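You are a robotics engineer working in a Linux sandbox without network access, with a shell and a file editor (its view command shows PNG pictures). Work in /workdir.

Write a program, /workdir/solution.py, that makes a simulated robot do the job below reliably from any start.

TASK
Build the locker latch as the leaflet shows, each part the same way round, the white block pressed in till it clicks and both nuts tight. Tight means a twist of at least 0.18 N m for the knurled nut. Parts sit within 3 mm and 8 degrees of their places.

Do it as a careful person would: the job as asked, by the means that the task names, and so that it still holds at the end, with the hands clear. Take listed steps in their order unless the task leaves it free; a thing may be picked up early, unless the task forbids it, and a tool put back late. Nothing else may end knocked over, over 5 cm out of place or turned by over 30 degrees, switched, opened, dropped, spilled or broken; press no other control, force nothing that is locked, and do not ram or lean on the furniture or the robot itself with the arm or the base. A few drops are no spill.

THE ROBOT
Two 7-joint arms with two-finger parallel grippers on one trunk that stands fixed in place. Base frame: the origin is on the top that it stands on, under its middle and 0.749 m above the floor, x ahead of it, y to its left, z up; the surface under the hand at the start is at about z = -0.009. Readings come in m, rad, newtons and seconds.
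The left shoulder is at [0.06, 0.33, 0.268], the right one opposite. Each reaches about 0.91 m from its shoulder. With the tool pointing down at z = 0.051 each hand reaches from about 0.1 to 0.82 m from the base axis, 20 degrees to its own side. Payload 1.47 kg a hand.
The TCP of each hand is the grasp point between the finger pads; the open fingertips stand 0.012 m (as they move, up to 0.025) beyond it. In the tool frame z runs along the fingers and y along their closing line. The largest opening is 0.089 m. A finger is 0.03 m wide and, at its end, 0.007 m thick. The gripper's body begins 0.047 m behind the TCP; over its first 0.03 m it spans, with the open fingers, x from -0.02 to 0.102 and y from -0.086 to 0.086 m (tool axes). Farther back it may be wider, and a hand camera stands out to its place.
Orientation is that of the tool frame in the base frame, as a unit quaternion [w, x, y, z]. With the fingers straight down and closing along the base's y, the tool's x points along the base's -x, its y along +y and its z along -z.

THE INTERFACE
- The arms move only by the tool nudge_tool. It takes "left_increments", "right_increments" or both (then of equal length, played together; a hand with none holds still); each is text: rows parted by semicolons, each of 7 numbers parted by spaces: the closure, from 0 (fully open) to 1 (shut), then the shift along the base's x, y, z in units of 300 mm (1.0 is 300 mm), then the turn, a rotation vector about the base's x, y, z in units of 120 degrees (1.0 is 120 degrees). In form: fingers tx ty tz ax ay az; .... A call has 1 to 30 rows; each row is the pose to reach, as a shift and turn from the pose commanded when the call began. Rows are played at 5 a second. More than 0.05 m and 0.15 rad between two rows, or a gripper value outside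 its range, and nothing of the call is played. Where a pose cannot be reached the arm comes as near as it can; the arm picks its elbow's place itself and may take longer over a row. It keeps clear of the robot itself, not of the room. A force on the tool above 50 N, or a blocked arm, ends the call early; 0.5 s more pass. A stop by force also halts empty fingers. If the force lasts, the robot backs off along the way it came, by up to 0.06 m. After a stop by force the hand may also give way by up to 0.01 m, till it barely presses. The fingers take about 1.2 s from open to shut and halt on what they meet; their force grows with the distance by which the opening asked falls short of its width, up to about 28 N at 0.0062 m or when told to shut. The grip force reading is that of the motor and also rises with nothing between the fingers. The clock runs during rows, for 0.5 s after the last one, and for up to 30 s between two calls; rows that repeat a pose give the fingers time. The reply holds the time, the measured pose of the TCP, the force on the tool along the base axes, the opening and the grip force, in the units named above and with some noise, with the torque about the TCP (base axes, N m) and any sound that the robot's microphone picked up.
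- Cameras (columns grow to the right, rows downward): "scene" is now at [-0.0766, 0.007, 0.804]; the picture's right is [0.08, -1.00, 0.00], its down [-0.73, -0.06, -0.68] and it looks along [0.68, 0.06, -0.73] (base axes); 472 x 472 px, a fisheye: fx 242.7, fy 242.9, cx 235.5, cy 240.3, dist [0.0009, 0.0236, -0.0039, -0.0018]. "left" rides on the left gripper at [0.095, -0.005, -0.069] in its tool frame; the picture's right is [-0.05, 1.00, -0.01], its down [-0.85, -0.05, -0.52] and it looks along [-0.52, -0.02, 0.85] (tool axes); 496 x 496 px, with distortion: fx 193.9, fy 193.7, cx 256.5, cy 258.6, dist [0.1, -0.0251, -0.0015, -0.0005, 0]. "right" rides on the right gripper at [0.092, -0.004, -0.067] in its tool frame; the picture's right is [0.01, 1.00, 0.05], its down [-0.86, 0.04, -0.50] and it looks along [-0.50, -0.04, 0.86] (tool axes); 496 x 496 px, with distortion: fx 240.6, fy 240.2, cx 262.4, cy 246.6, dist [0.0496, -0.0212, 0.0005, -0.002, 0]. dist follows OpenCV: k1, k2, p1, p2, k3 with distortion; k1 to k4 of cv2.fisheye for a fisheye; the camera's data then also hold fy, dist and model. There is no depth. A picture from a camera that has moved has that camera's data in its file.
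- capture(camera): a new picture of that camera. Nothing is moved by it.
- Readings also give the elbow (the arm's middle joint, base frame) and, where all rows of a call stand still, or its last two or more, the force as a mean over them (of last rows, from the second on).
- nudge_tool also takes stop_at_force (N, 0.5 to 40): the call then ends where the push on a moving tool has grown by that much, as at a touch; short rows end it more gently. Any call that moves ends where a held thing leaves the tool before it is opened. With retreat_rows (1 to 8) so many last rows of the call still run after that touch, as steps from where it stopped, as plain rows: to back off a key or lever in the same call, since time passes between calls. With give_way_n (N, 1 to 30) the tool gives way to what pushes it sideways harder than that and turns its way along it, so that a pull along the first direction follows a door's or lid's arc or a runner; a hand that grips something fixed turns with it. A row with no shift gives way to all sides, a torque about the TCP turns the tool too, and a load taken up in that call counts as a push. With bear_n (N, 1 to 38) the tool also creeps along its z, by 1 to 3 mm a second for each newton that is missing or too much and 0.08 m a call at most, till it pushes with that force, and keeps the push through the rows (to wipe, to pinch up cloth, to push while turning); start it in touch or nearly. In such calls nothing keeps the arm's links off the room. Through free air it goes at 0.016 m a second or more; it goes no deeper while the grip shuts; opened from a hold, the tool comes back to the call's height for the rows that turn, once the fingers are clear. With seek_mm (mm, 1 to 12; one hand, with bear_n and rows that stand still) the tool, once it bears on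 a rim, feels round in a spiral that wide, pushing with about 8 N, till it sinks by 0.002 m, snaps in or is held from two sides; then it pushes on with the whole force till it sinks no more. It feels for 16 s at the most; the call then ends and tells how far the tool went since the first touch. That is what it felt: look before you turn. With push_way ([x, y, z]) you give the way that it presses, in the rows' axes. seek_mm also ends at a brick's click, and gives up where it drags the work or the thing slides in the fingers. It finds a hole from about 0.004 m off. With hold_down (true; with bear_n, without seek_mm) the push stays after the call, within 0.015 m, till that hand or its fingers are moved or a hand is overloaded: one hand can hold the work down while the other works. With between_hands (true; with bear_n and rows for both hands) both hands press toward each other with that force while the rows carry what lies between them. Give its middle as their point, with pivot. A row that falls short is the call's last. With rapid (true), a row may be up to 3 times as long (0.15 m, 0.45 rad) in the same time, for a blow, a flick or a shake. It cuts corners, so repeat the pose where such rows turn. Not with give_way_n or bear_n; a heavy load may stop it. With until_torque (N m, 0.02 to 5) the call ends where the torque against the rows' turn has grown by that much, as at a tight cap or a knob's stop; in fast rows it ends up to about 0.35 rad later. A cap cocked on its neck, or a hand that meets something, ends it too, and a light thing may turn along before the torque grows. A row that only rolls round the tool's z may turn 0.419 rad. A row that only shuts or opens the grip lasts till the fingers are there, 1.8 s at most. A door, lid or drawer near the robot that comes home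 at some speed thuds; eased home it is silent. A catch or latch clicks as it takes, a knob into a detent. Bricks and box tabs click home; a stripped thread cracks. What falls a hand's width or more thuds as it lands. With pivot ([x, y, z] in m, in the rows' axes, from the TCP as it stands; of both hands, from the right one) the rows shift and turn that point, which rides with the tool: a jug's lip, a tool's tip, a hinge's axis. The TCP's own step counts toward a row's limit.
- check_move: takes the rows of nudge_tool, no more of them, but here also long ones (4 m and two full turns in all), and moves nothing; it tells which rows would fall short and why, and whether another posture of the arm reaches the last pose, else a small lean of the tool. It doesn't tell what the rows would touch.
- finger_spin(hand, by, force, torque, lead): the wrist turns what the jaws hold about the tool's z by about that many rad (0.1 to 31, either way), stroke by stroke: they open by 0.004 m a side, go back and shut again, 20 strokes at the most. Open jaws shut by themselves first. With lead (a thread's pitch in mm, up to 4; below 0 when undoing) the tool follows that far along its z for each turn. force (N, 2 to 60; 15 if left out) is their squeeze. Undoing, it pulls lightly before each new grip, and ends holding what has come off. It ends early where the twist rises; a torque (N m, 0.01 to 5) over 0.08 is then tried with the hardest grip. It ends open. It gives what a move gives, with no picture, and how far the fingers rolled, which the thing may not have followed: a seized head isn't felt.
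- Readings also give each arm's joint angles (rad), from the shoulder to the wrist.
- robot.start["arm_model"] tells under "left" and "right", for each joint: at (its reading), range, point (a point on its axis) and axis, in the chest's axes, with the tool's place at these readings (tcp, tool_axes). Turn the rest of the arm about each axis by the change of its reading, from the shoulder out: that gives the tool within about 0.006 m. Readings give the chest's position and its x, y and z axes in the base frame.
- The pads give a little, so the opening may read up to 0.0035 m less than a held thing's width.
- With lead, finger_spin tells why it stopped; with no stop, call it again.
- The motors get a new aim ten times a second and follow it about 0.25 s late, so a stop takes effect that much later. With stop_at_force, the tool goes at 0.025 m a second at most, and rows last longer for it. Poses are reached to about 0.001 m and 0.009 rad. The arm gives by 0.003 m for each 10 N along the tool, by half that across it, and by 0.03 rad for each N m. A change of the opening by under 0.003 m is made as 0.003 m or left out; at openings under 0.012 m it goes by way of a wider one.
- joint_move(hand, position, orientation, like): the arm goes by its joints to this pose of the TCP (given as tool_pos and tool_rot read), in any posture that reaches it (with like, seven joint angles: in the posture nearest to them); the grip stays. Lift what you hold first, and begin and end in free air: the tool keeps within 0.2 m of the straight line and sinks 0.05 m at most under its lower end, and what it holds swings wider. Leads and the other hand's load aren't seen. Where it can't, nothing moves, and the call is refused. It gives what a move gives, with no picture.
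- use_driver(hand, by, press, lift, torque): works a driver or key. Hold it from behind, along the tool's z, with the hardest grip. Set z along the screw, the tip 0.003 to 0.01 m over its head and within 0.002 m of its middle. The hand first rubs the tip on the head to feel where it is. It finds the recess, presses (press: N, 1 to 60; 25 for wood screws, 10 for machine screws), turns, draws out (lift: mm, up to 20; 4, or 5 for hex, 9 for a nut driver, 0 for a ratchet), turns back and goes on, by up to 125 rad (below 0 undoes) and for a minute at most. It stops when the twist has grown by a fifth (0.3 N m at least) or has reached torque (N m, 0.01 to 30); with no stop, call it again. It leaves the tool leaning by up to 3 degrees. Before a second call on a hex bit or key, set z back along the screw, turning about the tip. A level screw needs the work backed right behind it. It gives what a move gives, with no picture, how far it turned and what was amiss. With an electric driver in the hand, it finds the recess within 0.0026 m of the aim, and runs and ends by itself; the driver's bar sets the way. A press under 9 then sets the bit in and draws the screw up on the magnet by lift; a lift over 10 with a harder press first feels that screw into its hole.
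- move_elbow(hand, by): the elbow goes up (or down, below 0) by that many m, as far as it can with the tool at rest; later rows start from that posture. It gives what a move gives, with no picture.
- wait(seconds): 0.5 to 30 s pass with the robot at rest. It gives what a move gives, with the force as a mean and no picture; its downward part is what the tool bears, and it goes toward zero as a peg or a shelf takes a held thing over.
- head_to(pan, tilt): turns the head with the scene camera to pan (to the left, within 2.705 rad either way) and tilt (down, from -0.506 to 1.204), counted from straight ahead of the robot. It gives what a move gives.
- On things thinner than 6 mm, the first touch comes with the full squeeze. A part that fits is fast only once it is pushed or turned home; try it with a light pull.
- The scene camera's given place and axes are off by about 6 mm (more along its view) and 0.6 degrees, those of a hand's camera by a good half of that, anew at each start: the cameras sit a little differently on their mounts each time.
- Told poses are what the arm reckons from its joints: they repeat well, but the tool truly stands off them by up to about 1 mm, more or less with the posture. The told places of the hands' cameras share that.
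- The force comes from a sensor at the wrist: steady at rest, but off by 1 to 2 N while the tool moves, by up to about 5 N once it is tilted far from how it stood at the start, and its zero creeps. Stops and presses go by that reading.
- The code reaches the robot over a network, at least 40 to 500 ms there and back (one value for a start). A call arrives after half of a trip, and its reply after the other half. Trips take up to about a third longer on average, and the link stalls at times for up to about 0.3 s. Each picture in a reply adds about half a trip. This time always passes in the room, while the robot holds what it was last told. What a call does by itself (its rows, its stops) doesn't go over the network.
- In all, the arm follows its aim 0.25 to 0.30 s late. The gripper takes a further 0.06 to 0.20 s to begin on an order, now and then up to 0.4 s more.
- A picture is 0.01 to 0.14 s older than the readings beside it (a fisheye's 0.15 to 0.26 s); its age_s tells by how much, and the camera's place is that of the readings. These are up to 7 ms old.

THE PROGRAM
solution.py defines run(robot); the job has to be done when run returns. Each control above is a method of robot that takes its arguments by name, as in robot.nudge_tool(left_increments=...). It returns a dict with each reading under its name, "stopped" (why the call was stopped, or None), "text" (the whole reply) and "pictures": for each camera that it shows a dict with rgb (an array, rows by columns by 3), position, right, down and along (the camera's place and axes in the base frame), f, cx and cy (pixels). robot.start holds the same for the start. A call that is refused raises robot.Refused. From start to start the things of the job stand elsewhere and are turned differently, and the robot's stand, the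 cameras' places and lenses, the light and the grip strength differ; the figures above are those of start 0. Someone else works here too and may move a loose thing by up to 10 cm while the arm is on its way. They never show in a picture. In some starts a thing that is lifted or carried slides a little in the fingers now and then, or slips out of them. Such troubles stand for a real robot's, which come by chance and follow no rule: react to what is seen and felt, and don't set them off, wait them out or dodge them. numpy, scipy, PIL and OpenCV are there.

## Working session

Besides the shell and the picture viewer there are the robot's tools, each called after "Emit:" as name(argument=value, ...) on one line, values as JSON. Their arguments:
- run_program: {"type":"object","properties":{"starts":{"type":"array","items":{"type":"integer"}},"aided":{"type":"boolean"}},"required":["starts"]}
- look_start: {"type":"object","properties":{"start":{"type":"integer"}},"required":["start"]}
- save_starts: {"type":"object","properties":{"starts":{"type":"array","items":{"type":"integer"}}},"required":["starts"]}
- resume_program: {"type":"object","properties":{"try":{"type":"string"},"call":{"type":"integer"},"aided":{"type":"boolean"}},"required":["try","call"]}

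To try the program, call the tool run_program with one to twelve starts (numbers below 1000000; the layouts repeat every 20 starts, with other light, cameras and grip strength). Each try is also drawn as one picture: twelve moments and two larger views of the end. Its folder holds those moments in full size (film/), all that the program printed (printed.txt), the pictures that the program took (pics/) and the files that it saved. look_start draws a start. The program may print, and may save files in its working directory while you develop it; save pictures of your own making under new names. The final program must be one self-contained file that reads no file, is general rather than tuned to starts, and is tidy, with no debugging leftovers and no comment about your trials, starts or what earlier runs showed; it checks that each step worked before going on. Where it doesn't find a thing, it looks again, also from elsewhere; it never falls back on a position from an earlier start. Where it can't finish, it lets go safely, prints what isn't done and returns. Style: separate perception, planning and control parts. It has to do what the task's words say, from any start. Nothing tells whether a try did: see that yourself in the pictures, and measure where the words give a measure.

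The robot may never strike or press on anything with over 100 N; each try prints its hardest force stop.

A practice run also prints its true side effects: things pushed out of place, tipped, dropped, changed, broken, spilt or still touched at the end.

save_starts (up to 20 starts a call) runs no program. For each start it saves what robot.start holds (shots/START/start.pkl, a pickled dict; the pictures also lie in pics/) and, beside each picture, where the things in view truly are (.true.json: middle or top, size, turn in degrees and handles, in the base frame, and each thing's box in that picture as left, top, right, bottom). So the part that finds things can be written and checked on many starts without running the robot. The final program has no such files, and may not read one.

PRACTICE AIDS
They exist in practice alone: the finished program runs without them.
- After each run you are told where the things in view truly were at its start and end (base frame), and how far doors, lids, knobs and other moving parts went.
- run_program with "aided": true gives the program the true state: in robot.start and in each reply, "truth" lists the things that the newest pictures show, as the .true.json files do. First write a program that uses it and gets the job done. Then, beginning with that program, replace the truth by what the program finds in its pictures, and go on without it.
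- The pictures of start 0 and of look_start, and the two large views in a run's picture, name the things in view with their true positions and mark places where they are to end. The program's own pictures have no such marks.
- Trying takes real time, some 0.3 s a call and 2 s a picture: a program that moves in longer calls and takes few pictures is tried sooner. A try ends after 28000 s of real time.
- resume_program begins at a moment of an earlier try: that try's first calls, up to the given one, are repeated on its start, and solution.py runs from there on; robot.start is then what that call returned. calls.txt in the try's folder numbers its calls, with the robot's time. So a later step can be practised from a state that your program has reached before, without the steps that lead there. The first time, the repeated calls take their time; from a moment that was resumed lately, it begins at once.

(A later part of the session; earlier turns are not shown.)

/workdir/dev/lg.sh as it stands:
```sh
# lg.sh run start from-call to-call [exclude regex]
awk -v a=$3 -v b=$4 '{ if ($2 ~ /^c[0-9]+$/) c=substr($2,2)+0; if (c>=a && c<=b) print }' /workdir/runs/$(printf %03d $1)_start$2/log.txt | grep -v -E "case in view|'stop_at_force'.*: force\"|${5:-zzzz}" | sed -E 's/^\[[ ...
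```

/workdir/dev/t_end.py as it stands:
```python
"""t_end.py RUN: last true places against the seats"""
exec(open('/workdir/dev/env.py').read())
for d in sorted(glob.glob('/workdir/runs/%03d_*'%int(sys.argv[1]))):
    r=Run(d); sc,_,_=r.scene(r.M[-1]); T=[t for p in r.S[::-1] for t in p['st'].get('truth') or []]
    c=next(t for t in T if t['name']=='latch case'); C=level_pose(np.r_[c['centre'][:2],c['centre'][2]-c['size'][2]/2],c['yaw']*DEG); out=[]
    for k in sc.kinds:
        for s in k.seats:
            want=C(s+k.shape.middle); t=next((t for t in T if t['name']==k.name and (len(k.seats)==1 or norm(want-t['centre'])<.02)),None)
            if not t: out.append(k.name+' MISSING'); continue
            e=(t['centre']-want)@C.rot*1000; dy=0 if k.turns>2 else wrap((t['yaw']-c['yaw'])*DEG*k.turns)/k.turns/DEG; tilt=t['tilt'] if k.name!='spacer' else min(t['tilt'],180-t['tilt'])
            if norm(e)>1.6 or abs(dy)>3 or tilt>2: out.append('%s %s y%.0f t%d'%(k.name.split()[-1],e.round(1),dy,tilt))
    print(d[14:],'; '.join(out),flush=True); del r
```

Emit:
run_program(starts=[480,481,483,484,487,489,491,492,494,496], aided=true)

```text
start 480: the program ran to its end; ended at 2292 s after 1081 calls; force stops 0; side effects: none; picture: runs/030_start480/film.png
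truly, at the start (base frame, m): brass bush middle [0.204, 0.284, 0.0], turned 74.0 degrees; brass bush middle [0.285, 0.428, 0.011], turned -47.0 degrees; latch claw middle [0.1, 0.043, -0.003], turned 131.0 degrees; latch pawl middle [0.403, 0.462, 0.008], turned 176.0 degrees; solenoid middle [0.475, 0.337, 0.012], turned 82.0 degrees; door sensor middle [0.497, 0.277, 0.01], turned -97.0 degrees; door ejector middle [0.212, 0.345, -0.002], turned 89.0 degrees; relay circuit middle [0.525, 0.452, 0.011], turned -5.0 degrees; spacer middle [0.175, -0.161, 0.013], turned 69.0 degrees; spacer middle [0.227, 0.027, 0.013], turned 116.0 degrees; latch cover middle [0.346, -0.104, 0.02], turned 79.0 degrees; knurled nut middle [0.114, -0.09, -0.002], turned 55.0 degrees; knurled nut middle [0.235, -0.143, 0.009], turned 81.0 degrees; red t-shirt middle [0.512, 0.599, 0.027], its own corners (two of the hem, then the upper outer ends) [[0.448, 0.621, -0.004], [0.506, 0.6, -0.004], [0.525, 0.503, -0.002], [0.471, 0.673, -0.005]], the middle of its top edge [0.606, 0.552, -0.004], 19% lying open; returns basket middle [0.519, 0.589, 0.021], turned -103.0 degrees; leaflet middle [0.602, 0.055, 0.123], turned -103.0 degrees
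truly, at the end (base frame, m): brass bush middle [0.29, 0.164, 0.015], turned -105.0 degrees; latch claw middle [0.292, 0.17, 0.015], turned -105.0 degrees; latch pawl middle [0.302, 0.12, 0.015], turned -103.0 degrees; solenoid middle [0.298, 0.073, 0.016], turned -103.0 degrees; door sensor middle [0.338, 0.157, 0.014], turned -103.0 degrees; door ejector middle [0.263, 0.114, 0.014], turned -104.0 degrees; relay circuit middle [0.342, 0.102, 0.015], turned -104.0 degrees; spacer middle [0.368, 0.186, 0.017], turned 118.0 degrees; latch cover middle [0.307, 0.125, 0.038], turned 76.0 degrees; terminal block middle [0.33, 0.055, 0.015], turned 77.0 degrees; knurled nut middle [0.248, 0.065, 0.039], turned -147.0 degrees; knurled nut middle [0.367, 0.185, 0.039], turned -160.0 degrees; red t-shirt middle [0.512, 0.599, 0.027], its own corners (two of the hem, then the upper outer ends) [[0.448, 0.621, -0.004], [0.506, 0.6, -0.004], [0.525, 0.503, -0.002], [0.471, 0.673, -0.005]], the middle of its top edge [0.606, 0.552, -0.004], 19% lying open; returns basket middle [0.519, 0.589, 0.021], turned -103.0 degrees
Trying the door ejector again: it isn't where it was.
Trying the latch claw again: it slipped out of the fingers.
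The latch is built.

start 481: the program ran to its end; ended at 1818 s after 875 calls; force stops 0; side effects: none; picture: runs/030_start481/film.png
truly, at the start (base frame, m): brass bush middle [0.225, 0.226, 0.0], turned 175.0 degrees; brass bush middle [0.293, 0.378, 0.012], turned 119.0 degrees; latch claw middle [0.323, 0.446, 0.008], turned 110.0 degrees; latch pawl middle [0.496, 0.267, 0.008], turned -13.0 degrees; solenoid middle [0.529, 0.407, 0.012], turned 50.0 degrees; door sensor middle [0.472, 0.197, 0.01], turned 47.0 degrees; door ejector middle [0.233, 0.336, -0.003], turned 163.0 degrees; relay circuit middle [0.332, 0.313, 0.012], turned 12.0 degrees; spacer middle [0.399, 0.007, 0.013], turned 170.0 degrees; latch cover middle [0.387, -0.13, 0.02], turned 69.0 degrees; terminal block middle [0.311, 0.248, 0.009], turned -177.0 degrees; knurled nut middle [0.131, -0.059, -0.002], turned 70.0 degrees; knurled nut middle [0.255, -0.121, 0.01], turned 173.0 degrees; leaflet middle [0.617, 0.023, 0.124], turned -95.0 degrees; red t-shirt middle [0.485, 0.6, 0.028], its own corners (two of the hem, then the upper outer ends) [[0.419, 0.616, -0.004], [0.479, 0.601, -0.003], [0.508, 0.508, 0.001], [0.437, 0.669, -0.004]], the middle of its top edge [0.584, 0.563, -0.003], 18% lying open; returns basket middle [0.493, 0.591, 0.022], turned -98.0 degrees
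truly, at the end (base frame, m): brass bush middle [0.33, 0.11, 0.015], turned -180.0 degrees; brass bush middle [0.308, 0.145, 0.015], turned 67.0 degrees; latch claw middle [0.309, 0.15, 0.015], turned -98.0 degrees; latch pawl middle [0.325, 0.102, 0.015], turned -98.0 degrees; solenoid middle [0.325, 0.056, 0.016], turned -97.0 degrees; door sensor middle [0.356, 0.143, 0.014], turned -97.0 degrees; door ejector middle [0.287, 0.093, 0.014], turned -99.0 degrees; relay circuit middle [0.365, 0.088, 0.015], turned -98.0 degrees; spacer middle [0.382, 0.173, 0.017], turned 176.0 degrees; latch cover middle [0.33, 0.108, 0.038], turned 83.0 degrees; terminal block middle [0.359, 0.041, 0.015], turned -98.0 degrees; knurled nut middle [0.277, 0.043, 0.039], turned 58.0 degrees; knurled nut middle [0.383, 0.173, 0.039], turned 148.0 degrees; red t-shirt middle [0.485, 0.6, 0.028], its own corners (two of the hem, then the upper outer ends) [[0.419, 0.616, -0.004], [0.479, 0.601, -0.003], [0.508, 0.508, 0.001], [0.437, 0.669, -0.004]], the middle of its top edge [0.584, 0.563, -0.003], 18% lying open; returns basket middle [0.493, 0.591, 0.022], turned -98.0 degrees
The latch is built.

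start 483: the program ran to its end; ended at 1571 s after 849 calls; force stops 1, the hardest at 50 N; side effects: none; picture: runs/030_start483/film.png
truly, at the start (base frame, m): brass bush middle [0.212, 0.249, 0.0], turned 55.0 degrees; brass bush middle [0.289, 0.123, 0.011], turned -39.0 degrees; latch claw middle [0.366, 0.137, 0.008], turned -115.0 degrees; latch pawl middle [0.373, 0.312, 0.008], turned 48.0 degrees; solenoid middle [0.497, 0.272, 0.012], turned 28.0 degrees; door sensor middle [0.521, 0.171, 0.01], turned -131.0 degrees; door ejector middle [0.293, 0.309, 0.01], turned -16.0 degrees; relay circuit middle [0.503, 0.334, 0.011], turned 127.0 degrees; spacer middle [0.319, -0.382, 0.002], turned 119.0 degrees; latch cover middle [0.382, -0.218, 0.021], turned -8.0 degrees; terminal block middle [0.124, -0.107, -0.003], turned 40.0 degrees; knurled nut middle [0.202, -0.344, 0.01], turned 89.0 degrees; knurled nut middle [0.289, -0.304, 0.01], turned 71.0 degrees; latch case middle [0.337, 0.008, 0.022], turned -97.0 degrees; latch kit board middle [0.37, 0.003, 0.0], turned -97.0 degrees; leaflet middle [0.639, 0.002, 0.123], turned -99.0 degrees
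truly, at the end (base frame, m): brass bush middle [0.315, 0.045, 0.015], turned 52.0 degrees; latch claw middle [0.315, 0.05, 0.015], turned -94.0 degrees; latch pawl middle [0.331, 0.001, 0.015], turned -97.0 degrees; solenoid middle [0.332, -0.046, 0.016], turned -98.0 degrees; door sensor middle [0.364, 0.043, 0.014], turned -98.0 degrees; door ejector middle [0.293, -0.008, 0.014], turned -98.0 degrees; relay circuit middle [0.373, -0.013, 0.015], turned -98.0 degrees; spacer middle [0.283, -0.059, 0.017], turned 170.0 degrees; spacer middle [0.391, 0.073, 0.017], turned 149.0 degrees; latch cover middle [0.337, 0.008, 0.039], turned -98.0 degrees; terminal block middle [0.367, -0.061, 0.015], turned 82.0 degrees; knurled nut middle [0.283, -0.059, 0.039], turned -43.0 degrees; knurled nut middle [0.391, 0.074, 0.039], turned -3.0 degrees; red t-shirt middle [0.492, 0.5, 0.027], its own corners (two of the hem, then the upper outer ends) [[0.426, 0.515, -0.004], [0.486, 0.501, -0.004], [0.514, 0.406, -0.002], [0.444, 0.569, -0.004]], the middle of its top edge [0.591, 0.463, -0.004], 19% lying open
The latch is built.

start 484: the program ran to its end; ended at 1519 s after 842 calls; force stops 0; side effects: none; picture: runs/030_start484/film.png
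truly, at the start (base frame, m): brass bush middle [0.263, 0.122, 0.012], turned 89.0 degrees; latch claw middle [0.42, 0.093, 0.009], turned -120.0 degrees; latch pawl middle [0.414, 0.318, 0.009], turned 90.0 degrees; solenoid middle [0.455, -0.112, 0.013], turned 136.0 degrees; door sensor middle [0.441, 0.172, 0.011], turned -103.0 degrees; door ejector middle [0.153, 0.162, 0.0], turned 5.0 degrees; relay circuit middle [0.399, 0.233, 0.012], turned -158.0 degrees; spacer middle [0.495, -0.006, 0.014], turned -110.0 degrees; spacer middle [0.295, -0.37, 0.014], turned -160.0 degrees; latch cover middle [0.443, -0.243, 0.022], turned 86.0 degrees; terminal block middle [0.338, -0.203, 0.01], turned -76.0 degrees; knurled nut middle [0.212, -0.245, -0.001], turned -155.0 degrees; knurled nut middle [0.336, -0.326, 0.011], turned 83.0 degrees; leaflet middle [0.629, -0.008, 0.124], turned -86.0 degrees; latch case middle [0.33, -0.025, 0.023], turned -84.0 degrees; latch kit board middle [0.363, -0.021, 0.001], turned -84.0 degrees
truly, at the end (base frame, m): brass bush middle [0.3, 0.007, 0.016], turned -144.0 degrees; brass bush middle [0.33, -0.023, 0.016], turned 93.0 degrees; latch claw middle [0.3, 0.012, 0.016], turned -84.0 degrees; latch pawl middle [0.326, -0.032, 0.016], turned -84.0 degrees; solenoid middle [0.338, -0.077, 0.017], turned -84.0 degrees; door sensor middle [0.348, 0.016, 0.015], turned -84.0 degrees; door ejector middle [0.292, -0.05, 0.015], turned -84.0 degrees; relay circuit middle [0.37, -0.036, 0.016], turned -84.0 degrees; spacer middle [0.367, 0.053, 0.018], turned -103.0 degrees; spacer middle [0.293, -0.102, 0.018], turned -124.0 degrees; latch cover middle [0.33, -0.024, 0.04], turned 96.0 degrees; terminal block middle [0.375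, -0.084, 0.016], turned -84.0 degrees; knurled nut middle [0.367, 0.052, 0.04], turned -27.0 degrees; knurled nut middle [0.294, -0.102, 0.04], turned -141.0 degrees; red t-shirt middle [0.365, 0.49, 0.028], its own corners (two of the hem, then the upper outer ends) [[0.298, 0.489, -0.003], [0.359, 0.489, -0.003], [0.409, 0.404, -0.003], [0.302, 0.546, -0.003]], the middle of its top edge [0.47, 0.478, -0.003], 19% lying open; returns basket middle [0.375, 0.483, 0.024], turned -84.0 degrees
The latch is built.

start 487: the program ran to its end; ended at 1748 s after 863 calls; force stops 0; side effects: none; picture: runs/030_start487/film.png
truly, at the start (base frame, m): brass bush middle [0.179, 0.205, 0.003], turned -45.0 degrees; brass bush middle [0.238, 0.284, 0.014], turned 63.0 degrees; latch claw middle [0.412, 0.205, 0.011], turned -4.0 degrees; latch pawl middle [0.305, 0.292, 0.011], turned -99.0 degrees; solenoid middle [0.446, 0.12, 0.015], turned -168.0 degrees; door sensor middle [0.341, 0.349, 0.013], turned -40.0 degrees; door ejector middle [0.127, 0.214, 0.001], turned -122.0 degrees; relay circuit middle [0.417, 0.32, 0.014], turned 125.0 degrees; spacer middle [0.49, -0.183, 0.016], turned -14.0 degrees; spacer middle [0.232, -0.4, 0.0], turned -176.0 degrees; latch cover middle [0.404, -0.21, 0.023], turned 89.0 degrees; terminal block middle [0.335, 0.145, 0.011], turned -68.0 degrees; knurled nut middle [0.238, -0.197, 0.012], turned 108.0 degrees; knurled nut middle [0.299, -0.326, 0.012], turned 65.0 degrees; latch case middle [0.311, -0.008, 0.025], turned -87.0 degrees; latch kit board middle [0.344, -0.006, 0.003], turned -87.0 degrees
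truly, at the end (base frame, m): brass bush middle [0.283, 0.026, 0.018], turned -7.0 degrees; latch claw middle [0.282, 0.031, 0.018], turned -86.0 degrees; latch pawl middle [0.307, -0.014, 0.018], turned -87.0 degrees; solenoid middle [0.316, -0.06, 0.019], turned -87.0 degrees; door sensor middle [0.331, 0.032, 0.017], turned -87.0 degrees; door ejector middle [0.271, -0.03, 0.017], turned -87.0 degrees; relay circuit middle [0.35, -0.02, 0.018], turned -87.0 degrees; spacer middle [0.352, 0.067, 0.02], turned -9.0 degrees; spacer middle [0.272, -0.082, 0.02], turned 11.0 degrees; latch cover middle [0.31, -0.007, 0.041], turned 93.0 degrees; terminal block middle [0.352, -0.068, 0.018], turned -87.0 degrees; knurled nut middle [0.351, 0.067, 0.042], turned -152.0 degrees; knurled nut middle [0.271, -0.082, 0.042], turned 180.0 degrees; red t-shirt middle [0.371, 0.505, 0.03], its own corners (two of the hem, then the upper outer ends) [[0.303, 0.507, -0.001], [0.365, 0.504, -0.001], [0.411, 0.417, 0.003], [0.311, 0.564, -0.001]], the middle of its top edge [0.475, 0.487, -0.001], 18% lying open; returns basket middle [0.38, 0.497, 0.025], turned -87.0 degrees
The latch is built.

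start 489: the program ran to its end; ended at 2052 s after 897 calls; force stops 0; side effects: none; picture: runs/030_start489/film.png
truly, at the start (base frame, m): brass bush middle [0.208, 0.309, 0.017], turned -166.0 degrees; brass bush middle [0.226, 0.365, 0.017], turned -174.0 degrees; latch claw middle [0.419, 0.205, 0.014], turned -3.0 degrees; latch pawl middle [0.429, 0.301, 0.014], turned 122.0 degrees; solenoid middle [0.37, 0.265, 0.017], turned 16.0 degrees; door sensor middle [0.269, 0.369, 0.015], turned -160.0 degrees; door ejector middle [0.145, 0.204, 0.004], turned 30.0 degrees; relay circuit middle [0.383, 0.379, 0.017], turned -144.0 degrees; spacer middle [0.36, -0.285, 0.019], turned 47.0 degrees; latch cover middle [0.375, -0.179, 0.026], turned 73.0 degrees; knurled nut middle [0.115, -0.202, 0.004], turned -32.0 degrees; knurled nut middle [0.273, -0.236, 0.015], turned 151.0 degrees; leaflet middle [0.588, 0.064, 0.129], turned -91.0 degrees; latch case middle [0.289, 0.035, 0.027], turned -90.0 degrees; latch kit board middle [0.322, 0.035, 0.006], turned -90.0 degrees; red t-shirt middle [0.38, 0.543, 0.033], its own corners (two of the hem, then the upper outer ends) [[0.313, 0.55, 0.002], [0.373, 0.543, 0.002], [0.414, 0.453, 0.004], [0.323, 0.606, 0.002]], the middle of its top edge [0.482, 0.519, 0.002], 19% lying open
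truly, at the end (base frame, m): brass bush middle [0.264, 0.069, 0.02], turned 151.0 degrees; latch claw middle [0.264, 0.074, 0.02], turned -91.0 degrees; latch pawl middle [0.285, 0.028, 0.02], turned -90.0 degrees; solenoid middle [0.291, -0.016, 0.021], turned -91.0 degrees; door ejector middle [0.249, 0.015, 0.019], turned -91.0 degrees; relay circuit middle [0.327, 0.02, 0.021], turned -91.0 degrees; spacer middle [0.246, -0.035, 0.022], turned 46.0 degrees; latch cover middle [0.29, 0.035, 0.043], turned 90.0 degrees; terminal block middle [0.326, -0.027, 0.021], turned 89.0 degrees; knurled nut middle [0.247, -0.035, 0.044], turned 16.0 degrees; red t-shirt middle [0.38, 0.543, 0.033], its own corners (two of the hem, then the upper outer ends) [[0.313, 0.55, 0.002], [0.373, 0.543, 0.002], [0.414, 0.453, 0.004], [0.323, 0.606, 0.002]], the middle of its top edge [0.482, 0.519, 0.002], 19% lying open; returns basket middle [0.389, 0.535, 0.028], turned -90.0 degrees
The latch is built.

start 491: the program ran to its end; ended at 1943 s after 1008 calls; force stops 0; side effects: none; picture: runs/030_start491/film.png
truly, at the start (base frame, m): brass bush middle [0.189, 0.384, 0.012], turned -24.0 degrees; brass bush middle [0.168, 0.279, -0.002], turned -99.0 degrees; latch claw middle [0.417, 0.379, 0.008], turned 34.0 degrees; latch pawl middle [0.335, 0.293, 0.008], turned -108.0 degrees; solenoid middle [0.312, 0.169, 0.012], turned 135.0 degrees; door sensor middle [0.275, 0.272, 0.01], turned -99.0 degrees; door ejector middle [0.233, 0.382, 0.01], turned -45.0 degrees; relay circuit middle [0.462, 0.184, 0.012], turned 78.0 degrees; spacer middle [0.344, -0.283, 0.014], turned -148.0 degrees; spacer middle [0.38, -0.055, 0.014], turned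 53.0 degrees; latch cover middle [0.43, -0.162, 0.021], turned 109.0 degrees; knurled nut middle [0.337, -0.169, 0.01], turned -20.0 degrees; leaflet middle [0.627, 0.076, 0.123], turned -85.0 degrees; latch kit board middle [0.358, 0.052, 0.001], turned -85.0 degrees; latch case middle [0.324, 0.049, 0.023], turned -85.0 degrees; red t-shirt middle [0.37, 0.564, 0.028], its own corners (two of the hem, then the upper outer ends) [[0.302, 0.564, -0.003], [0.364, 0.563, -0.003], [0.412, 0.477, -0.001], [0.308, 0.621, -0.004]], the middle of its top edge [0.474, 0.549, -0.003], 19% lying open
truly, at the end (base frame, m): brass bush middle [0.294, 0.082, 0.016], turned -114.0 degrees; latch claw middle [0.294, 0.087, 0.015], turned -87.0 degrees; latch pawl middle [0.32, 0.043, 0.015], turned -86.0 degrees; solenoid middle [0.33, -0.004, 0.016], turned -86.0 degrees; door sensor middle [0.343, 0.09, 0.014], turned -86.0 degrees; door ejector middle [0.284, 0.024, 0.014], turned -85.0 degrees; relay circuit middle [0.365, 0.037, 0.016], turned -85.0 degrees; spacer middle [0.286, -0.028, 0.018], turned -144.0 degrees; spacer middle [0.362, 0.127, 0.018], turned 57.0 degrees; latch cover middle [0.324, 0.048, 0.04], turned 95.0 degrees; terminal block middle [0.368, -0.012, 0.016], turned 94.0 degrees; knurled nut middle [0.285, -0.028, 0.04], turned 29.0 degrees; knurled nut middle [0.363, 0.127, 0.04], turned 86.0 degrees; red t-shirt middle [0.37, 0.564, 0.028], its own corners (two of the hem, then the upper outer ends) [[0.302, 0.564, -0.003], [0.364, 0.563, -0.003], [0.412, 0.477, -0.001], [0.308, 0.621, -0.004]], the middle of its top edge [0.474, 0.549, -0.003], 19% lying open; returns basket middle [0.379, 0.556, 0.026], turned -85.0 degrees
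Trying the latch claw again: it slipped out of the fingers.
Trying the latch claw again: it slipped out of the fingers.
The latch is built.

start 492: the program ran to its end; ended at 1549 s after 864 calls; force stops 0; side effects: none; picture: runs/030_start492/film.png
truly, at the start (base frame, m): brass bush middle [0.23, 0.111, 0.013], turned -1.0 degrees; latch claw middle [0.444, 0.306, 0.01], turned -176.0 degrees; latch pawl middle [0.242, 0.339, 0.01], turned 138.0 degrees; solenoid middle [0.311, 0.328, 0.013], turned -52.0 degrees; door sensor middle [0.397, 0.215, 0.012], turned 161.0 degrees; relay circuit middle [0.361, 0.291, 0.013], turned -28.0 degrees; spacer middle [0.236, -0.026, 0.015], turned 172.0 degrees; spacer middle [0.297, -0.315, 0.015], turned 100.0 degrees; latch cover middle [0.437, -0.205, 0.022], turned 106.0 degrees; knurled nut middle [0.269, -0.257, 0.011], turned -143.0 degrees; knurled nut middle [0.348, -0.225, 0.011], turned -93.0 degrees; leaflet middle [0.618, 0.045, 0.125], turned -80.0 degrees; latch kit board middle [0.352, 0.001, 0.002], turned -80.0 degrees; latch case middle [0.319, -0.005, 0.024], turned -80.0 degrees; red t-shirt middle [0.324, 0.511, 0.029], its own corners (two of the hem, then the upper outer ends) [[0.256, 0.507, -0.002], [0.317, 0.51, -0.002], [0.372, 0.428, -0.001], [0.257, 0.563, -0.003]], the middle of its top edge [0.428, 0.505, -0.002], 19% lying open; returns basket middle [0.334, 0.505, 0.023], turned -80.0 degrees
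truly, at the end (base frame, m): brass bush middle [0.287, 0.025, 0.017], turned 149.0 degrees; latch claw middle [0.287, 0.03, 0.016], turned -80.0 degrees; latch pawl middle [0.316, -0.012, 0.016], turned -81.0 degrees; solenoid middle [0.33, -0.057, 0.017], turned -81.0 degrees; door sensor middle [0.335, 0.036, 0.015], turned -81.0 degrees; door ejector middle [0.282, -0.032, 0.015], turned -81.0 degrees; relay circuit middle [0.36, -0.013, 0.017], turned -81.0 degrees; spacer middle [0.352, 0.074, 0.019], turned -179.0 degrees; spacer middle [0.288, -0.084, 0.019], turned 95.0 degrees; latch cover middle [0.32, -0.004, 0.04], turned 99.0 degrees; terminal block middle [0.367, -0.061, 0.017], turned 99.0 degrees; knurled nut middle [0.288, -0.083, 0.041], turned 55.0 degrees; knurled nut middle [0.351, 0.074, 0.041], turned 105.0 degrees; red t-shirt middle [0.324, 0.511, 0.029], its own corners (two of the hem, then the upper outer ends) [[0.256, 0.507, -0.002], [0.317, 0.51, -0.002], [0.372, 0.428, -0.001], [0.257, 0.563, -0.003]], the middle of its top edge [0.428, 0.505, -0.002], 19% lying open; returns basket middle [0.334, 0.505, 0.023], turned -80.0 degrees
The latch is built.

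start 494: the program ran to its end; ended at 1682 s after 990 calls; force stops 0; side effects: none; picture: runs/030_start494/film.png
truly, at the start (base frame, m): brass bush middle [0.136, 0.104, 0.005], turned -26.0 degrees; brass bush middle [0.235, 0.061, 0.016], turned -117.0 degrees; latch claw middle [0.412, 0.291, 0.013], turned -106.0 degrees; latch pawl middle [0.271, 0.245, 0.013], turned 104.0 degrees; solenoid middle [0.359, 0.262, 0.017], turned 75.0 degrees; door sensor middle [0.406, 0.174, 0.015], turned -57.0 degrees; door ejector middle [0.164, 0.235, 0.002], turned -14.0 degrees; relay circuit middle [0.263, 0.345, 0.013], turned 59.0 degrees; spacer middle [0.453, -0.335, 0.018], turned -79.0 degrees; spacer middle [0.205, -0.261, 0.007], turned -145.0 degrees; latch cover middle [0.439, -0.225, 0.025], turned -63.0 degrees; terminal block middle [0.406, -0.418, 0.002], turned 24.0 degrees; knurled nut middle [0.257, -0.402, 0.003], turned 11.0 degrees; knurled nut middle [0.327, -0.23, 0.014], turned 67.0 degrees; leaflet middle [0.621, 0.021, 0.129], turned -81.0 degrees; latch kit board middle [0.355, -0.019, 0.006], turned -81.0 degrees
truly, at the end (base frame, m): brass bush middle [0.292, 0.006, 0.02], turned 28.0 degrees; latch claw middle [0.291, 0.011, 0.02], turned -82.0 degrees; latch pawl middle [0.32, -0.031, 0.021], turned -83.0 degrees; solenoid middle [0.332, -0.075, 0.021], turned -82.0 degrees; door sensor middle [0.339, 0.016, 0.019], turned -82.0 degrees; door ejector middle [0.286, -0.05, 0.019], turned -83.0 degrees; relay circuit middle [0.362, -0.034, 0.02], turned -82.0 degrees; spacer middle [0.291, -0.1, 0.022], turned -71.0 degrees; spacer middle [0.355, 0.053, 0.022], turned 103.0 degrees; latch cover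 middle [0.324, -0.024, 0.043], turned -82.0 degrees; terminal block middle [0.369, -0.079, 0.02], turned 98.0 degrees; knurled nut middle [0.29, -0.1, 0.043], turned -41.0 degrees; knurled nut middle [0.355, 0.053, 0.043], turned 37.0 degrees; red t-shirt middle [0.335, 0.492, 0.033], its own corners (two of the hem, then the upper outer ends) [[0.267, 0.488, 0.002], [0.328, 0.491, 0.002], [0.382, 0.408, 0.002], [0.269, 0.545, 0.002]], the middle of its top edge [0.439, 0.484, 0.002], 19% lying open; returns basket middle [0.344, 0.485, 0.031], turned -81.0 degrees
Trying the relay circuit again: the left arm fell short: None.
The latch is built.

start 496: the program ran to its end; ended at 2143 s after 1010 calls; force stops 1, the hardest at 50 N; side effects: none; picture: runs/030_start496/film.png
truly, at the start (base frame, m): latch claw middle [0.21, 0.199, 0.012], turned 169.0 degrees; latch pawl middle [0.416, 0.378, 0.008], turned -33.0 degrees; solenoid middle [0.254, 0.406, 0.01], turned -77.0 degrees; door sensor middle [0.388, 0.217, 0.014], turned 160.0 degrees; door ejector middle [0.07, 0.189, 0.003], turned -62.0 degrees; relay circuit middle [0.296, 0.322, 0.015], turned 7.0 degrees; spacer middle [0.244, -0.171, 0.017], turned -67.0 degrees; latch cover middle [0.323, -0.164, 0.024], turned 82.0 degrees; terminal block middle [0.378, 0.158, 0.012], turned 36.0 degrees; knurled nut middle [0.273, -0.314, 0.013], turned 36.0 degrees; knurled nut middle [0.222, -0.248, 0.013], turned 34.0 degrees; leaflet middle [0.539, 0.078, 0.128], turned -88.0 degrees; latch kit board middle [0.269, 0.033, 0.005], turned -89.0 degrees; latch case middle [0.237, 0.032, 0.025], turned -89.0 degrees; red t-shirt middle [0.315, 0.543, 0.032], its own corners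 (two of the hem, then the upper outer ends) [[0.248, 0.548, 0.001], [0.309, 0.542, 0.001], [0.352, 0.455, 0.007], [0.257, 0.603, 0.0]], the middle of its top edge [0.418, 0.521, 0.001], 18% lying open; returns basket middle [0.324, 0.534, 0.028], turned -89.0 degrees
truly, at the end (base frame, m): brass bush middle [0.237, 0.035, 0.019], turned 35.0 degrees; brass bush middle [0.211, 0.066, 0.019], turned 21.0 degrees; latch claw middle [0.211, 0.071, 0.018], turned -90.0 degrees; latch pawl middle [0.232, 0.026, 0.018], turned -90.0 degrees; solenoid middle [0.24, -0.018, 0.019], turned -90.0 degrees; door sensor middle [0.258, 0.071, 0.018], turned -89.0 degrees; door ejector middle [0.198, 0.012, 0.018], turned -89.0 degrees; relay circuit middle [0.274, 0.019, 0.019], turned -89.0 degrees; spacer middle [0.279, 0.103, 0.021], turned -65.0 degrees; spacer middle [0.196, -0.038, 0.021], turned 135.0 degrees; latch cover middle [0.236, 0.032, 0.041], turned 91.0 degrees; terminal block middle [0.275, -0.028, 0.019], turned -89.0 degrees; knurled nut middle [0.196, -0.038, 0.042], turned 89.0 degrees; knurled nut middle [0.279, 0.104, 0.042], turned 44.0 degrees; red t-shirt middle [0.315, 0.543, 0.032], its own corners (two of the hem, then the upper outer ends) [[0.248, 0.548, 0.001], [0.309, 0.542, 0.001], [0.352, 0.455, 0.007], [0.257, 0.603, 0.0]], the middle of its top edge [0.418, 0.521, 0.001], 18% lying open; returns basket middle [0.324, 0.534, 0.028], turned -89.0 degrees
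The latch is built.
```

```bash
cd /workdir; export OMP_NUM_THREADS=1 OPENBLAS_NUM_THREADS=1; python3 dev/t_end.py 30 | cut -c1-220; for d in runs/030_start*; do echo "== $d"; awk '/transfer latch (pawl|claw)/{on=1} /transfer (spacer|brass|door|relay|term|sole|knur|latch cover)/{on=0} on' $d/log.txt | grep -E "lower|sought|pushed|check latch|SETBACK" | sed -E 's/^\[[0-9]+ (c[0-9]+) s[0-9]+ r[0-9]+\]/\1/; s/ +/ /g' | cut -c1-110; done
```

```text
030_start480 
030_start481 
030_start483 claw [ 0.4 -0.8  0.5] y4 t0
030_start484 
030_start487 
030_start489 
030_start491 
030_start492 cover [-0.8  1.1 -0.9] y0 t0
030_start494 
030_start496 
== runs/030_start480
c542 lower [-0.14 0.56 12.33 -2.93 -2.95 -0.25] [ 0.2 -0.4 -0.2]
c549 pushed [ 0.62 0.21 12.11 2.07 3.52 2.77] [ 0. -0.1 1.7]
c558 check latch pawl 1.499 0.3748 0.8911 [ 0.15 -0.33 11.99 -3.06 7.92 12.78]
c650 check latch pawl 1.529 0.4073 0.8905 [ 0.12 0.21 5.82 132.15 142.56 2.92]
c693 check latch pawl 1.441 0.4066 0.8459 [ 0.54 -0.24 -0.02 -2.03 -7.29 7.33]
c738 SETBACK latch claw it slipped out of the fingers
c784 lower [ 0.57 -0.21 12.41 0.39 -0.54 -0.29] [-0.2 -0.3 0.8]
c792 pushed [ 0.62 -0.64 12.24 -0.85 1.04 -0.32] [-0.2 -0.7 1.6]
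c802 check latch claw 1.467 1.338 0.8285 [ 0.35 -0.81 13.4 -14.35 15.8 -3.72]
c884 check latch claw 1.345 1.241 0.7935 [ 0.75 0.37 -0.27 3.68 -8.37 -25.06]
== runs/030_start481
c528 lower [ 0.56 -0.11 11.48 9.9 -0.75 2.03] [-0.4 0.3 0.9]
c535 pushed [ 0.66 -0.41 11.38 9.9 -0.75 2.03] [-0.4 0.3 1.3]
c544 check latch pawl 1.396 0.4649 0.8036 [ 0.68 -0.28 11.53 3.74 -1.66 -2.4 ]
c589 check latch pawl 1.451 0.3385 0.7878 [ 0.33 0.06 -0.03 -24.82 -3.81 -1.35]
c619 lower [-0.1 0.09 12.76 3.36 -3.17 -4.14] [-0.5 0. 1.6]
c625 pushed [ 0.52 -0.09 12.62 0.53 -2.96 -2.83] [-0.5 0.1 1.5]
c626 sought [ 1.13 0.71 10.39 -17.59 21.06 -0.15] [-0.8 0.1 1.3]
c635 check latch claw 1.5 1.402 0.8718 [ 1.03 0.25 11.26 -29.99 22.06 -11.72]
c678 check latch claw 1.418 1.311 0.8295 [ 0.24 -0.31 0.07 2.99 -8.7 -3.08]
== runs/030_start483
c464 lower [ 0.23 0.34 7.34 -1.07 0.41 -1.16] [-0.1 -0.1 0.1]
c464 pushed [ 0.23 0.34 7.34 -1.07 0.41 -1.16] [-0.1 -0.1 0.1]
c473 check latch pawl 1.531 0.5449 0.8833 [ 0.32 -0.02 4.88 -72.09 -20.23 5.61]
c516 check latch pawl 1.482 0.4745 0.8454 [ 0. -0.35 0.16 -4.77 -1.06 22.14]
c542 lower [ 0.54 -0.53 8.7 0.35 1.23 -2.83] [0. 0.3 3.5]
c543 pushed [ 0.24 0.17 8.8 0.35 1.23 -2.83] [ 0.3 -0.5 0.7]
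c552 check latch claw 1.542 1.462 0.9264 [ 0.19 -0. 9. -2.91 6.95 -5.19]
c604 check latch claw 1.457 1.362 0.864 [-0.32 -0.5 -0.05 3.25 0.23 59.5 ]
== runs/030_start484
c460 lower [-0.06 -0.05 7.69 1.22 -1.15 -1.55] [ 0.3 -0.2 0. ]
c460 pushed [-0.06 -0.05 7.69 1.22 -1.15 -1.55] [ 0.3 -0.2 0. ]
c469 check latch pawl 1.535 0.4365 0.8227 [ -0.03 0.08 5.89 -76.14 -24.15 -6.19]
c512 check latch pawl 1.386 0.4351 0.7448 [ 0.48 -0.33 -0.18 -3.84 -3.67 14.1 ]
c537 lower [ 0. -0.24 12.99 -3.63 3.25 -0.66] [-0.2 0.1 0.1]
c544 pushed [ 0.18 -0.86 11.83 -0.66 0.57 -0.64] [ 0. -0.2 1.2]
c556 check latch claw 1.43 1.268 0.8309 [ -0.07 0.01 12.19 -1.28 -11.26 1.64]
c603 check latch claw 1.391 1.237 0.8003 [ 0.06 -0.46 0.4 13. -36.64 9.76]
== runs/030_start487
c492 lower [ 0.52 0.45 12.48 2.47 -0.66 0.57] [-0.1 -0.4 1. ]
c498 pushed [ 0.92 0.75 12.08 2.47 -0.66 0.57] [-0.2 -0.6 1.5]
c507 check latch pawl 1.329 0.4555 0.8216 [ 0.54 0.48 12.09 7.88 -1.31 -5.99]
c553 check latch pawl 1.439 0.4794 0.8139 [ -0.12 0.22 0.3 6.82 -10.53 -3.98]
c578 lower [-0.14 0.21 7.64 0.67 2.82 1.12] [-0.1 -0.1 0.1]
c578 pushed [-0.14 0.21 7.64 0.67 2.82 1.12] [-0.1 -0.1 0.1]
c587 check latch claw 0.9574 0.7536 0.8463 [ 0.14 -0.15 1.42 83.82 -1.72 5.46]
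c623 check latch claw 0.9339 0.7989 0.8663 [ 0.59 0.26 0.51 -0.37 -0.14 -20.26]
== runs/030_start489
c504 lower [-0.37 -0.15 7.18 2.14 3.84 0.22] [-0.1 0.3 0.2]
c504 pushed [-0.37 -0.15 7.18 2.14 3.84 0.22] [-0.1 0.3 0.2]
c513 check latch pawl 1.538 0.5244 0.8486 [ -0.08 -0.48 3.59 -41.88 -62.92 18.15]
c550 check latch pawl 1.465 0.39 0.8095 [-0.47 -0.33 0.25 -0.5 17.63 4.13]
c575 lower [ 0.36 0.07 11.99 0.74 -4.14 0.24] [0.3 0.5 1.4]
c581 pushed [ 0.86 0.07 11.79 0.74 -4.14 0.24] [-0.1 0.6 1.6]
c590 check latch claw 1.542 1.456 0.9144 [ 0.75 -0.2 12.31 0.36 2.87 -6.84]
c635 check latch claw 1.408 1.328 0.8434 [ 0.12 -0.16 0.09 10.28 -11.61 -3.8 ]
== runs/030_start491
c570 lower [-0.37 0.09 12.11 4.04 1.4 -4.1 ] [-0.5 -0.3 2. ]
c579 pushed [ 0.65 0.78 10.61 -0.02 -3.02 -4.11] [-0.3 0. 1.8]
c588 check latch pawl 1.363 0.456 0.8144 [ 0.5 0.41 10.28 6.69 -12.62 -5.1 ]
c634 check latch pawl 1.394 0.4072 0.7752 [ 0.16 0.21 0.12 -2.58 -4.6 1.81]
c656 SETBACK latch claw it slipped out of the fingers
c699 SETBACK latch claw it slipped out of the fingers
c745 lower [ 0.42 0.13 13.04 2.88 -0.94 -3.74] [0.1 0.2 1. ]
c752 pushed [ 0.52 -0.22 12.83 4.87 -0.85 -3.76] [-0.1 0.4 1.1]
c753 sought [ 1.2 0.72 11.33 -13.02 -5.66 -11.55] [-0.3 -0.4 0.7]
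c762 check latch claw 1.35 1.18 0.8903 [ 1.56 0.96 11.13 -18.76 94.51 -28.71]
c808 check latch claw 1.426 1.257 0.8419 [ 0.72 0.15 0.05 8.57 -17.54 -23.36]
== runs/030_start492
c495 lower [ 0.2 0.35 12.72 -0.97 -0.54 1.8 ] [-0.3 0.3 -0.3]
c503 pushed [ 0.4 0.65 10.82 -0.97 -0.54 1.8 ] [-0.4 -0.2 0.8]
c512 check latch pawl 1.498 0.6154 0.8484 [ 0.6 0.18 10.13 3.07 -7.65 -8.88]
c556 check latch pawl 1.521 0.4792 0.8145 [ 0.44 0.26 0.42 1.53 -8.46 -8.75]
c584 lower [-0.3 -0.03 12.39 -4.81 0.72 3.89] [-0.4 0.1 -0.2]
c590 pushed [ 0.09 -0.04 11.73 2.36 -0.13 2.39] [-0.8 0.4 2. ]
c602 check latch claw 1.413 1.263 0.8078 [ 0.18 0.39 12.62 -2.68 -8.05 -6.64]
c646 check latch claw 1.394 1.216 0.8085 [ 0. 0.01 0.51 22.68 -18.41 6.68]
== runs/030_start494
c572 lower [ 0.52 0.49 13.77 2.59 -2.1 -4.43] [-0.1 -0.1 1.1]
c579 pushed [ 0.95 0.93 13.8 4.11 -3.41 -4.44] [-0.2 0.1 1.7]
c583 sought [ 0.15 -1.65 11.44 18.6 -7.97 -15.78] [2.6 2.8 2.5]
c595 check latch pawl 1.456 0.5623 0.8398 [ 0.09 -0.74 11.03 27.55 -11.68 -19.87]
c667 check latch pawl 1.546 0.4468 0.8394 [ 0.64 0.47 1.42 1.99 -9.86 -12.08]
c694 lower [ 0.52 0.47 7.28 1.92 -1.45 0.67] [0.4 0. 0.9]
c694 pushed [ 0.52 0.47 7.28 1.92 -1.45 0.67] [0.4 0. 0.9]
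c706 check latch claw 1.517 1.436 0.8873 [ 0.32 0.23 6.98 1.49 -6.29 -2.25]
c748 check latch claw 1.424 1.329 0.8505 [ -0. 0.08 -0.04 9.5 -2.97 -14.45]
== runs/030_start496
c603 lower [ 0.35 -0.13 12.73 6.13 0.58 -2.82] [-0.1 -0.1 0.2]
c610 pushed [-0.17 -0.65 11.73 1.89 -0.87 -0.02] [1. 0.9 1. ]
c619 check latch pawl 1.457 0.4429 0.8658 [-0.29 -1.14 11.57 -3.67 3.07 -4.16]
c664 check latch pawl 1.45 0.3428 0.83 [ -0.59 0.11 0.3 -4.43 -28.53 -5.74]
c692 lower [ 0.1 0.89 11.47 -0.95 0.01 0.01] [-0.1 -0.5 1. ]
c699 pushed [ 0.3 1.12 11.44 -3.78 -0.02 0.01] [ 0.1 -0.5 1.5]
c711 check latch claw 1.576 1.368 0.913 [ 0.3 0.67 11.52 -21.7 -0.6 2.87]
c775 check latch claw 1.49 1.311 0.8763 [ 0.02 0.39 0.31 5.62 5.04 -10.2 ]
```

```bash
cd /workdir; export OMP_NUM_THREADS=1 OPENBLAS_NUM_THREADS=1; python3 dev/marg.py 30 | cut -c1-200 | head -60; grep -n -B6 -A3 "SETBACK" runs/030_start494/log.txt | cut -c1-220
```

```text
030_start480 [2285 c1079 s191 r3953] chec free 3
  c296 hover -0.7602 [-1. -2.99 0. 0. 0. 0.11]
  c296 SETBACK ejector it isn't where it was
  c313 inspect ejector [210.82 341.46 -1.74] -0.8362 0
  c738 SETBACK claw it slipped out of the fingers
030_start481 [1812 c873 s172 r2845] check free 4
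030_start483 [1570 c849 s162 r2562]    >  free 2
  c577 > nudge_tool {} {'stopped': 'stopped in row 2 (left hand): the force on the tool passed its limit at 50 N (the readings 
030_start484 [1510 c840 s171 r2547] check free 2
  c43 way back
  c187 inspect terminal [ 336.62 -202.56 8.86] 1.421 0.04676
  c197 inspect terminal [ 336.62 -202.56 8.86] 1.205 0.04948
030_start487 [1741 c861 s169 r2933] check free 3
  c393 transfer bush seat left 7.186 22.41 11.41 [-4.44 0. 35.34] [ 0.17 -0. -0.98] [ 0.17 0. -0.98]
030_start489 [2044 c895 s177 r3291] check free 3
  c107 inspect sensor [268.57 368.3 14.91] 0.1893 0
030_start491 [1935 c1006 s202 r3078] chec free 5
  c140 check sensor 0.941 1.021 0.7437 [ 0.31 0.06 -0.06 4.65 7.02 2.4 ]
  c656 SETBACK claw it slipped out of the fingers
  c699 SETBACK claw it slipped out of the fingers
  c762 check claw 1.35 1.18 0.8903 [ 1.56 0.96 11.13 -18.76 94.51 -28.71]
030_start492 [1543 c862 s173 r2519] check free 2
  c343 inspect solenoid [312.11 328.37 13.23] -0.007777 0
  c845 check nut 0.5947 0.2527 0.6034 [ -0.28 -0.04 -0.02 3.06 7.92 -26.03]
030_start494 [1676 c987 s180 r2620] check free 5
  c149 transfer relay free left 6.947 25.76 14.76 [-13.73 0. 27.63] [ 0.71 0.23 -0.66] [ 0.91 0. -0.42]
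  c171 miss [-16.01 0.06 49.48 0. 0. 0. ] [ 1.04 0.92 0.3 2.83 1.19 -1.56 0.46]
  c171 SETBACK relay the left arm fell short: None
  c172 miss [-16.01 0.06 49.48 0. 0. 0. ] [ 1.04 0.92 0.3 2.83 1.19 -1.56 0.46]
  c260 refused joint_move it found no way there; nothing moved
030_start496 [2143 c1010 s194 r3620]    > free 5
  c280 hover 1.23 [ 1.37 -2.83 -0.04 -0. -0. -9.13]
  c457 inspect bush [144.29 145.21 14.94] -0.8439 0
  c744 > nudge_tool {} {'stopped': 'stopped in row 2 (right hand): the force on the tool passed its limit at 50 N (the readings
48-[240 c163 s42 r538]    closed 15.1 14.76 [0.  0.  0.1]
49-[240 c164 s43 r539]    load [ 0.26 -0.27  0.25  2.36 12.23 -6.35] 0.8593 144.9 15.1
50-[251 c169 s43 r556]    > nudge_tool {'stop_at_force': 4} {'left hand out of reach, approached as far as the arm can': "row 3 (row 3: the arm would meet the robot's body; short by 0.003 m and 0.0 rad)"}
51-[251 c169 s43 r556]    set down [ 0.1   0.1   6.03 -0.01 -1.69  0.  ] [ 0.  -0.2  0.2]
52-[253 c171 s43 r559]    > nudge_tool {} {'left hand out of reach, approached as far as the arm can': "row 1 (row 1: the arm would meet the robot's body; short by 0.007 m and 0.0 rad)"}
53-[253 c171 s43 r559]    miss [-16.01   0.06  49.48   0.     0.     0.  ] [ 1.04  0.92  0.3   2.83  1.19 -1.56  0.46]
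54:[253 c171 s43 r559] SETBACK relay circuit the left arm fell short: None
55-[253 c172 s43 r560]    > nudge_tool {} {'left hand out of reach, approached as far as the arm can': "row 1 (row 1: the arm would meet the robot's body; short by 0.007 m and 0.0 rad)"}
56-[253 c172 s43 r560]    miss [-16.01   0.06  49.48   0.     0.     0.  ] [ 1.04  0.92  0.3   2.83  1.19 -1.56  0.46]
57-[253 c172 s43 r560] swing left False [ 1.04  0.92  0.3   2.83  1.19 -1.56  0.46] [ 1.02  0.23  0.    2.15 -0.18  0.7   1.15]
```

```bash
cd /workdir; for s in 483 496; do grep -n -E "force" runs/030_start$s/log.txt | grep -v stop_at_force | cut -c1-250; done; W=120 bash dev/lg.sh 30 480 558 693 | grep -v -E "bear" ; W=120 bash dev/lg.sh 30 480 562 640 | grep -E "bear" | awk 'NR%3==0'
```

```text
241:[856 c577 s112 r1438]    > nudge_tool {} {'stopped': 'stopped in row 2 (left hand): the force on the tool passed its limit at 50 N (the readings are from after the stop); the commanded pose is now the measured one', 'stops so far': '1, the hardes
428:[1239 c768 s147 r2013]    > finger_spin {'hand': 'left', 'by': 25.0, 'force': 15.0, 'torque': 0.25, 'lead': 1.0} {'stops so far': '1, the hardest at 50 N', 'fingers rolled': 18.675, 'strokes': 7}
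429:[1308 c769 s147 r2157]    > finger_spin {'hand': 'left', 'by': 25.0, 'force': 15.0, 'torque': 0.25, 'lead': 1.0} {'stopped': 'the twist at the wrist rose to the torque asked for', 'stops so far': '1, the hardest at 50 N', 'fingers rolled': 14.102
489:[1499 c838 s160 r2436]    > finger_spin {'hand': 'left', 'by': 25.0, 'force': 15.0, 'torque': 0.25, 'lead': 1.0} {'stops so far': '1, the hardest at 50 N', 'fingers rolled': 21.118, 'strokes': 7}
490:[1557 c839 s160 r2551]    > finger_spin {'hand': 'left', 'by': 25.0, 'force': 15.0, 'torque': 0.25, 'lead': 1.0} {'stopped': 'the twist at the wrist rose to the torque asked for', 'stops so far': '1, the hardest at 50 N', 'fingers rolled': 11.327
296:[1298 c744 s144 r1987]    > nudge_tool {} {'stopped': 'stopped in row 2 (right hand): the force on the tool passed its limit at 50 N (the readings are from after the stop); the commanded pose is now the measured one', 'stops so far': '1, the hard
513:[1748 c963 s184 r2637]    > finger_spin {'hand': 'left', 'by': 25.0, 'force': 15.0, 'torque': 0.25, 'lead': 1.0} {'stops so far': '1, the hardest at 50 N', 'fingers rolled': 20.246, 'strokes': 7}
514:[1820 c964 s184 r2800]    > finger_spin {'hand': 'left', 'by': 25.0, 'force': 15.0, 'torque': 0.25, 'lead': 1.0} {'stops so far': '1, the hardest at 50 N', 'fingers rolled': 15.708, 'strokes': 7}
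515:[1877 c965 s184 r2991]    > finger_spin {'hand': 'left', 'by': 25.0, 'force': 15.0, 'torque': 0.25, 'lead': 1.0} {'stopped': 'the twist at the wrist rose to the torque asked for', 'stops so far': '1, the hardest at 50 N', 'fingers rolled': 6.301,
545:[1989 c998 s192 r3179]    > finger_spin {'hand': 'left', 'by': 25.0, 'force': 15.0, 'torque': 0.25, 'lead': 1.0} {'stops so far': '1, the hardest at 50 N', 'fingers rolled': 18.5, 'strokes': 7}
546:[2050 c999 s192 r3310]    > finger_spin {'hand': 'left', 'by': 25.0, 'force': 15.0, 'torque': 0.25, 'lead': 1.0} {'stops so far': '1, the hardest at 50 N', 'fingers rolled': 15.708, 'strokes': 6}
547:[2127 c1000 s192 r3605]    > finger_spin {'hand': 'left', 'by': 25.0, 'force': 15.0, 'torque': 0.25, 'lead': 1.0} {'stopped': 'the twist at the wrist rose to the torque asked for', 'stops so far': '1, the hardest at 50 N', 'fingers rolled': 9.634
c558 s119 case [0.28 -0.07 0.29 -0.34 -2.34 -0.02] 0.8545
c558 s119 case [0.38 0.38 -0.29 -0.08 0.38 0.87] 0.8144
c558 s119 check latch pawl 1.499 0.3748 0.8911 [0.15 -0.33 11.99 -3.06 7.92 12.78]
c562 s119 touch [0.03 -0.76 13. -0.79 1.84 1.75] [-0.4 -0.2 0.9]
c576 s119 rock [308.6 125.3 52.9] [-5.4 3.2 26.1]
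c581 s119 > nudge_tool {} {'stopped': 'stopped in row 2 (left hand): the held thing left the tool; the commanded pose is
c594 s119 pressed [1.53 -1.76 4.4 -31.99 -26.83 3.59] [-6.9 4.5 39.1] [-5.52 4.33 -13.4 ]
c606 s119 rock [309.6 124.6 49.2] [-4.9 2.8 26.6]
c613 s119 pressed [1.83 -1.76 4. -36.72 -31.04 1.75] [-5.4 2.8 40.3] [-6.19 4.82 -14.88]
c628 s119 rock [311.9 122.3 47.5] [2. -2.2 18.4]
c636 s119 pressed [5.03 -4.86 2. -34.63 -25.79 1.75] [-4.4 1.8 39.8] [-4.97 3.31 -16.72]
c650 s121 case [1.5 -0.21 -0.07 0.85 1.24 0.53] 0.7825
c650 s121 case [1.33 -0.58 -0.27 0.44 1.94 0.08] 0.8088
c650 s121 check latch pawl 1.529 0.4073 0.8905 [0.12 0.21 5.82 132.15 142.56 2.92]
c654 s121 touch [0.03 -0.06 10. -1.58 3.68 1.75] [-0.1 0. 1. ]
c681 s121 pressed [-0.07 -0.46 0.7 -7.61 -7.63 1.75] [-4.8 1. 39.2] [-5.87 5.25 -16.2 ]
c693 s123 case [1.9 -0.44 -0.33 2.04 -0.21 -1. ] 0.785
c693 s123 case [1.6 -0.67 -0.23 0.47 1.61 0.06] 0.8038
c693 s123 check latch pawl 1.441 0.4066 0.8459 [0.54 -0.24 -0.02 -2.03 -7.29 7.33]
c565 s119 bear [308. 125.9 57.5] [-1.3 0.2 7.4]
c568 s119 bear [308.4 125.5 56.2] [-2.2 1. 14.4]
c571 s119 bear [309.3 124.5 54.4] [-2.1 1. 18.9]
c574 s119 bear [309.4 124.3 54.2] [-2.5 2.9 24.4]
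c578 s119 bear [308.9 125.2 52.6] [-5.5 2.1 29.9]
c581 s119 bear [310.6 123.7 49.7] [-0.2 0.2 4. ]
c584 s119 bear [310.3 123.9 49.1] [-3.7 2.9 12.8]
c587 s119 bear [309.8 124.4 49.5] [-5.2 5.8 23.4]
c590 s119 bear [309.5 124.7 49.2] [-6.9 5.7 32.9]
c593 s119 bear [309.4 124.8 49. ] [-5.3 5.9 36.9]
c598 s119 bear [309.5 124.7 49.6] [-0.6 2.6 9.2]
c601 s119 bear [309.6 124.6 49.5] [-5.5 3.9 21. ]
c604 s119 bear [309.4 124.8 49.3] [-4. 4.8 24.9]
c608 s119 bear [309.5 124.6 49.1] [-5.9 2.7 31.1]
c611 s119 bear [309.7 124.7 48.7] [-5.8 3.8 38.4]
c618 s119 bear [309.2 124.8 50.4] [-0.8 0.8 6.5]
c621 s119 bear [309.8 124.3 48.9] [-0.5 0.1 10.3]
c624 s119 bear [309.5 124.5 49.3] [-5.2 3.7 23.6]
c627 s119 bear [309.5 124.7 49.2] [-5.1 2.9 26.9]
c631 s119 bear [312.2 122.3 47.2] [-0.7 0.4 28.3]
c634 s119 bear [312.6 122. 46.9] [-4.7 2.5 38.1]
```

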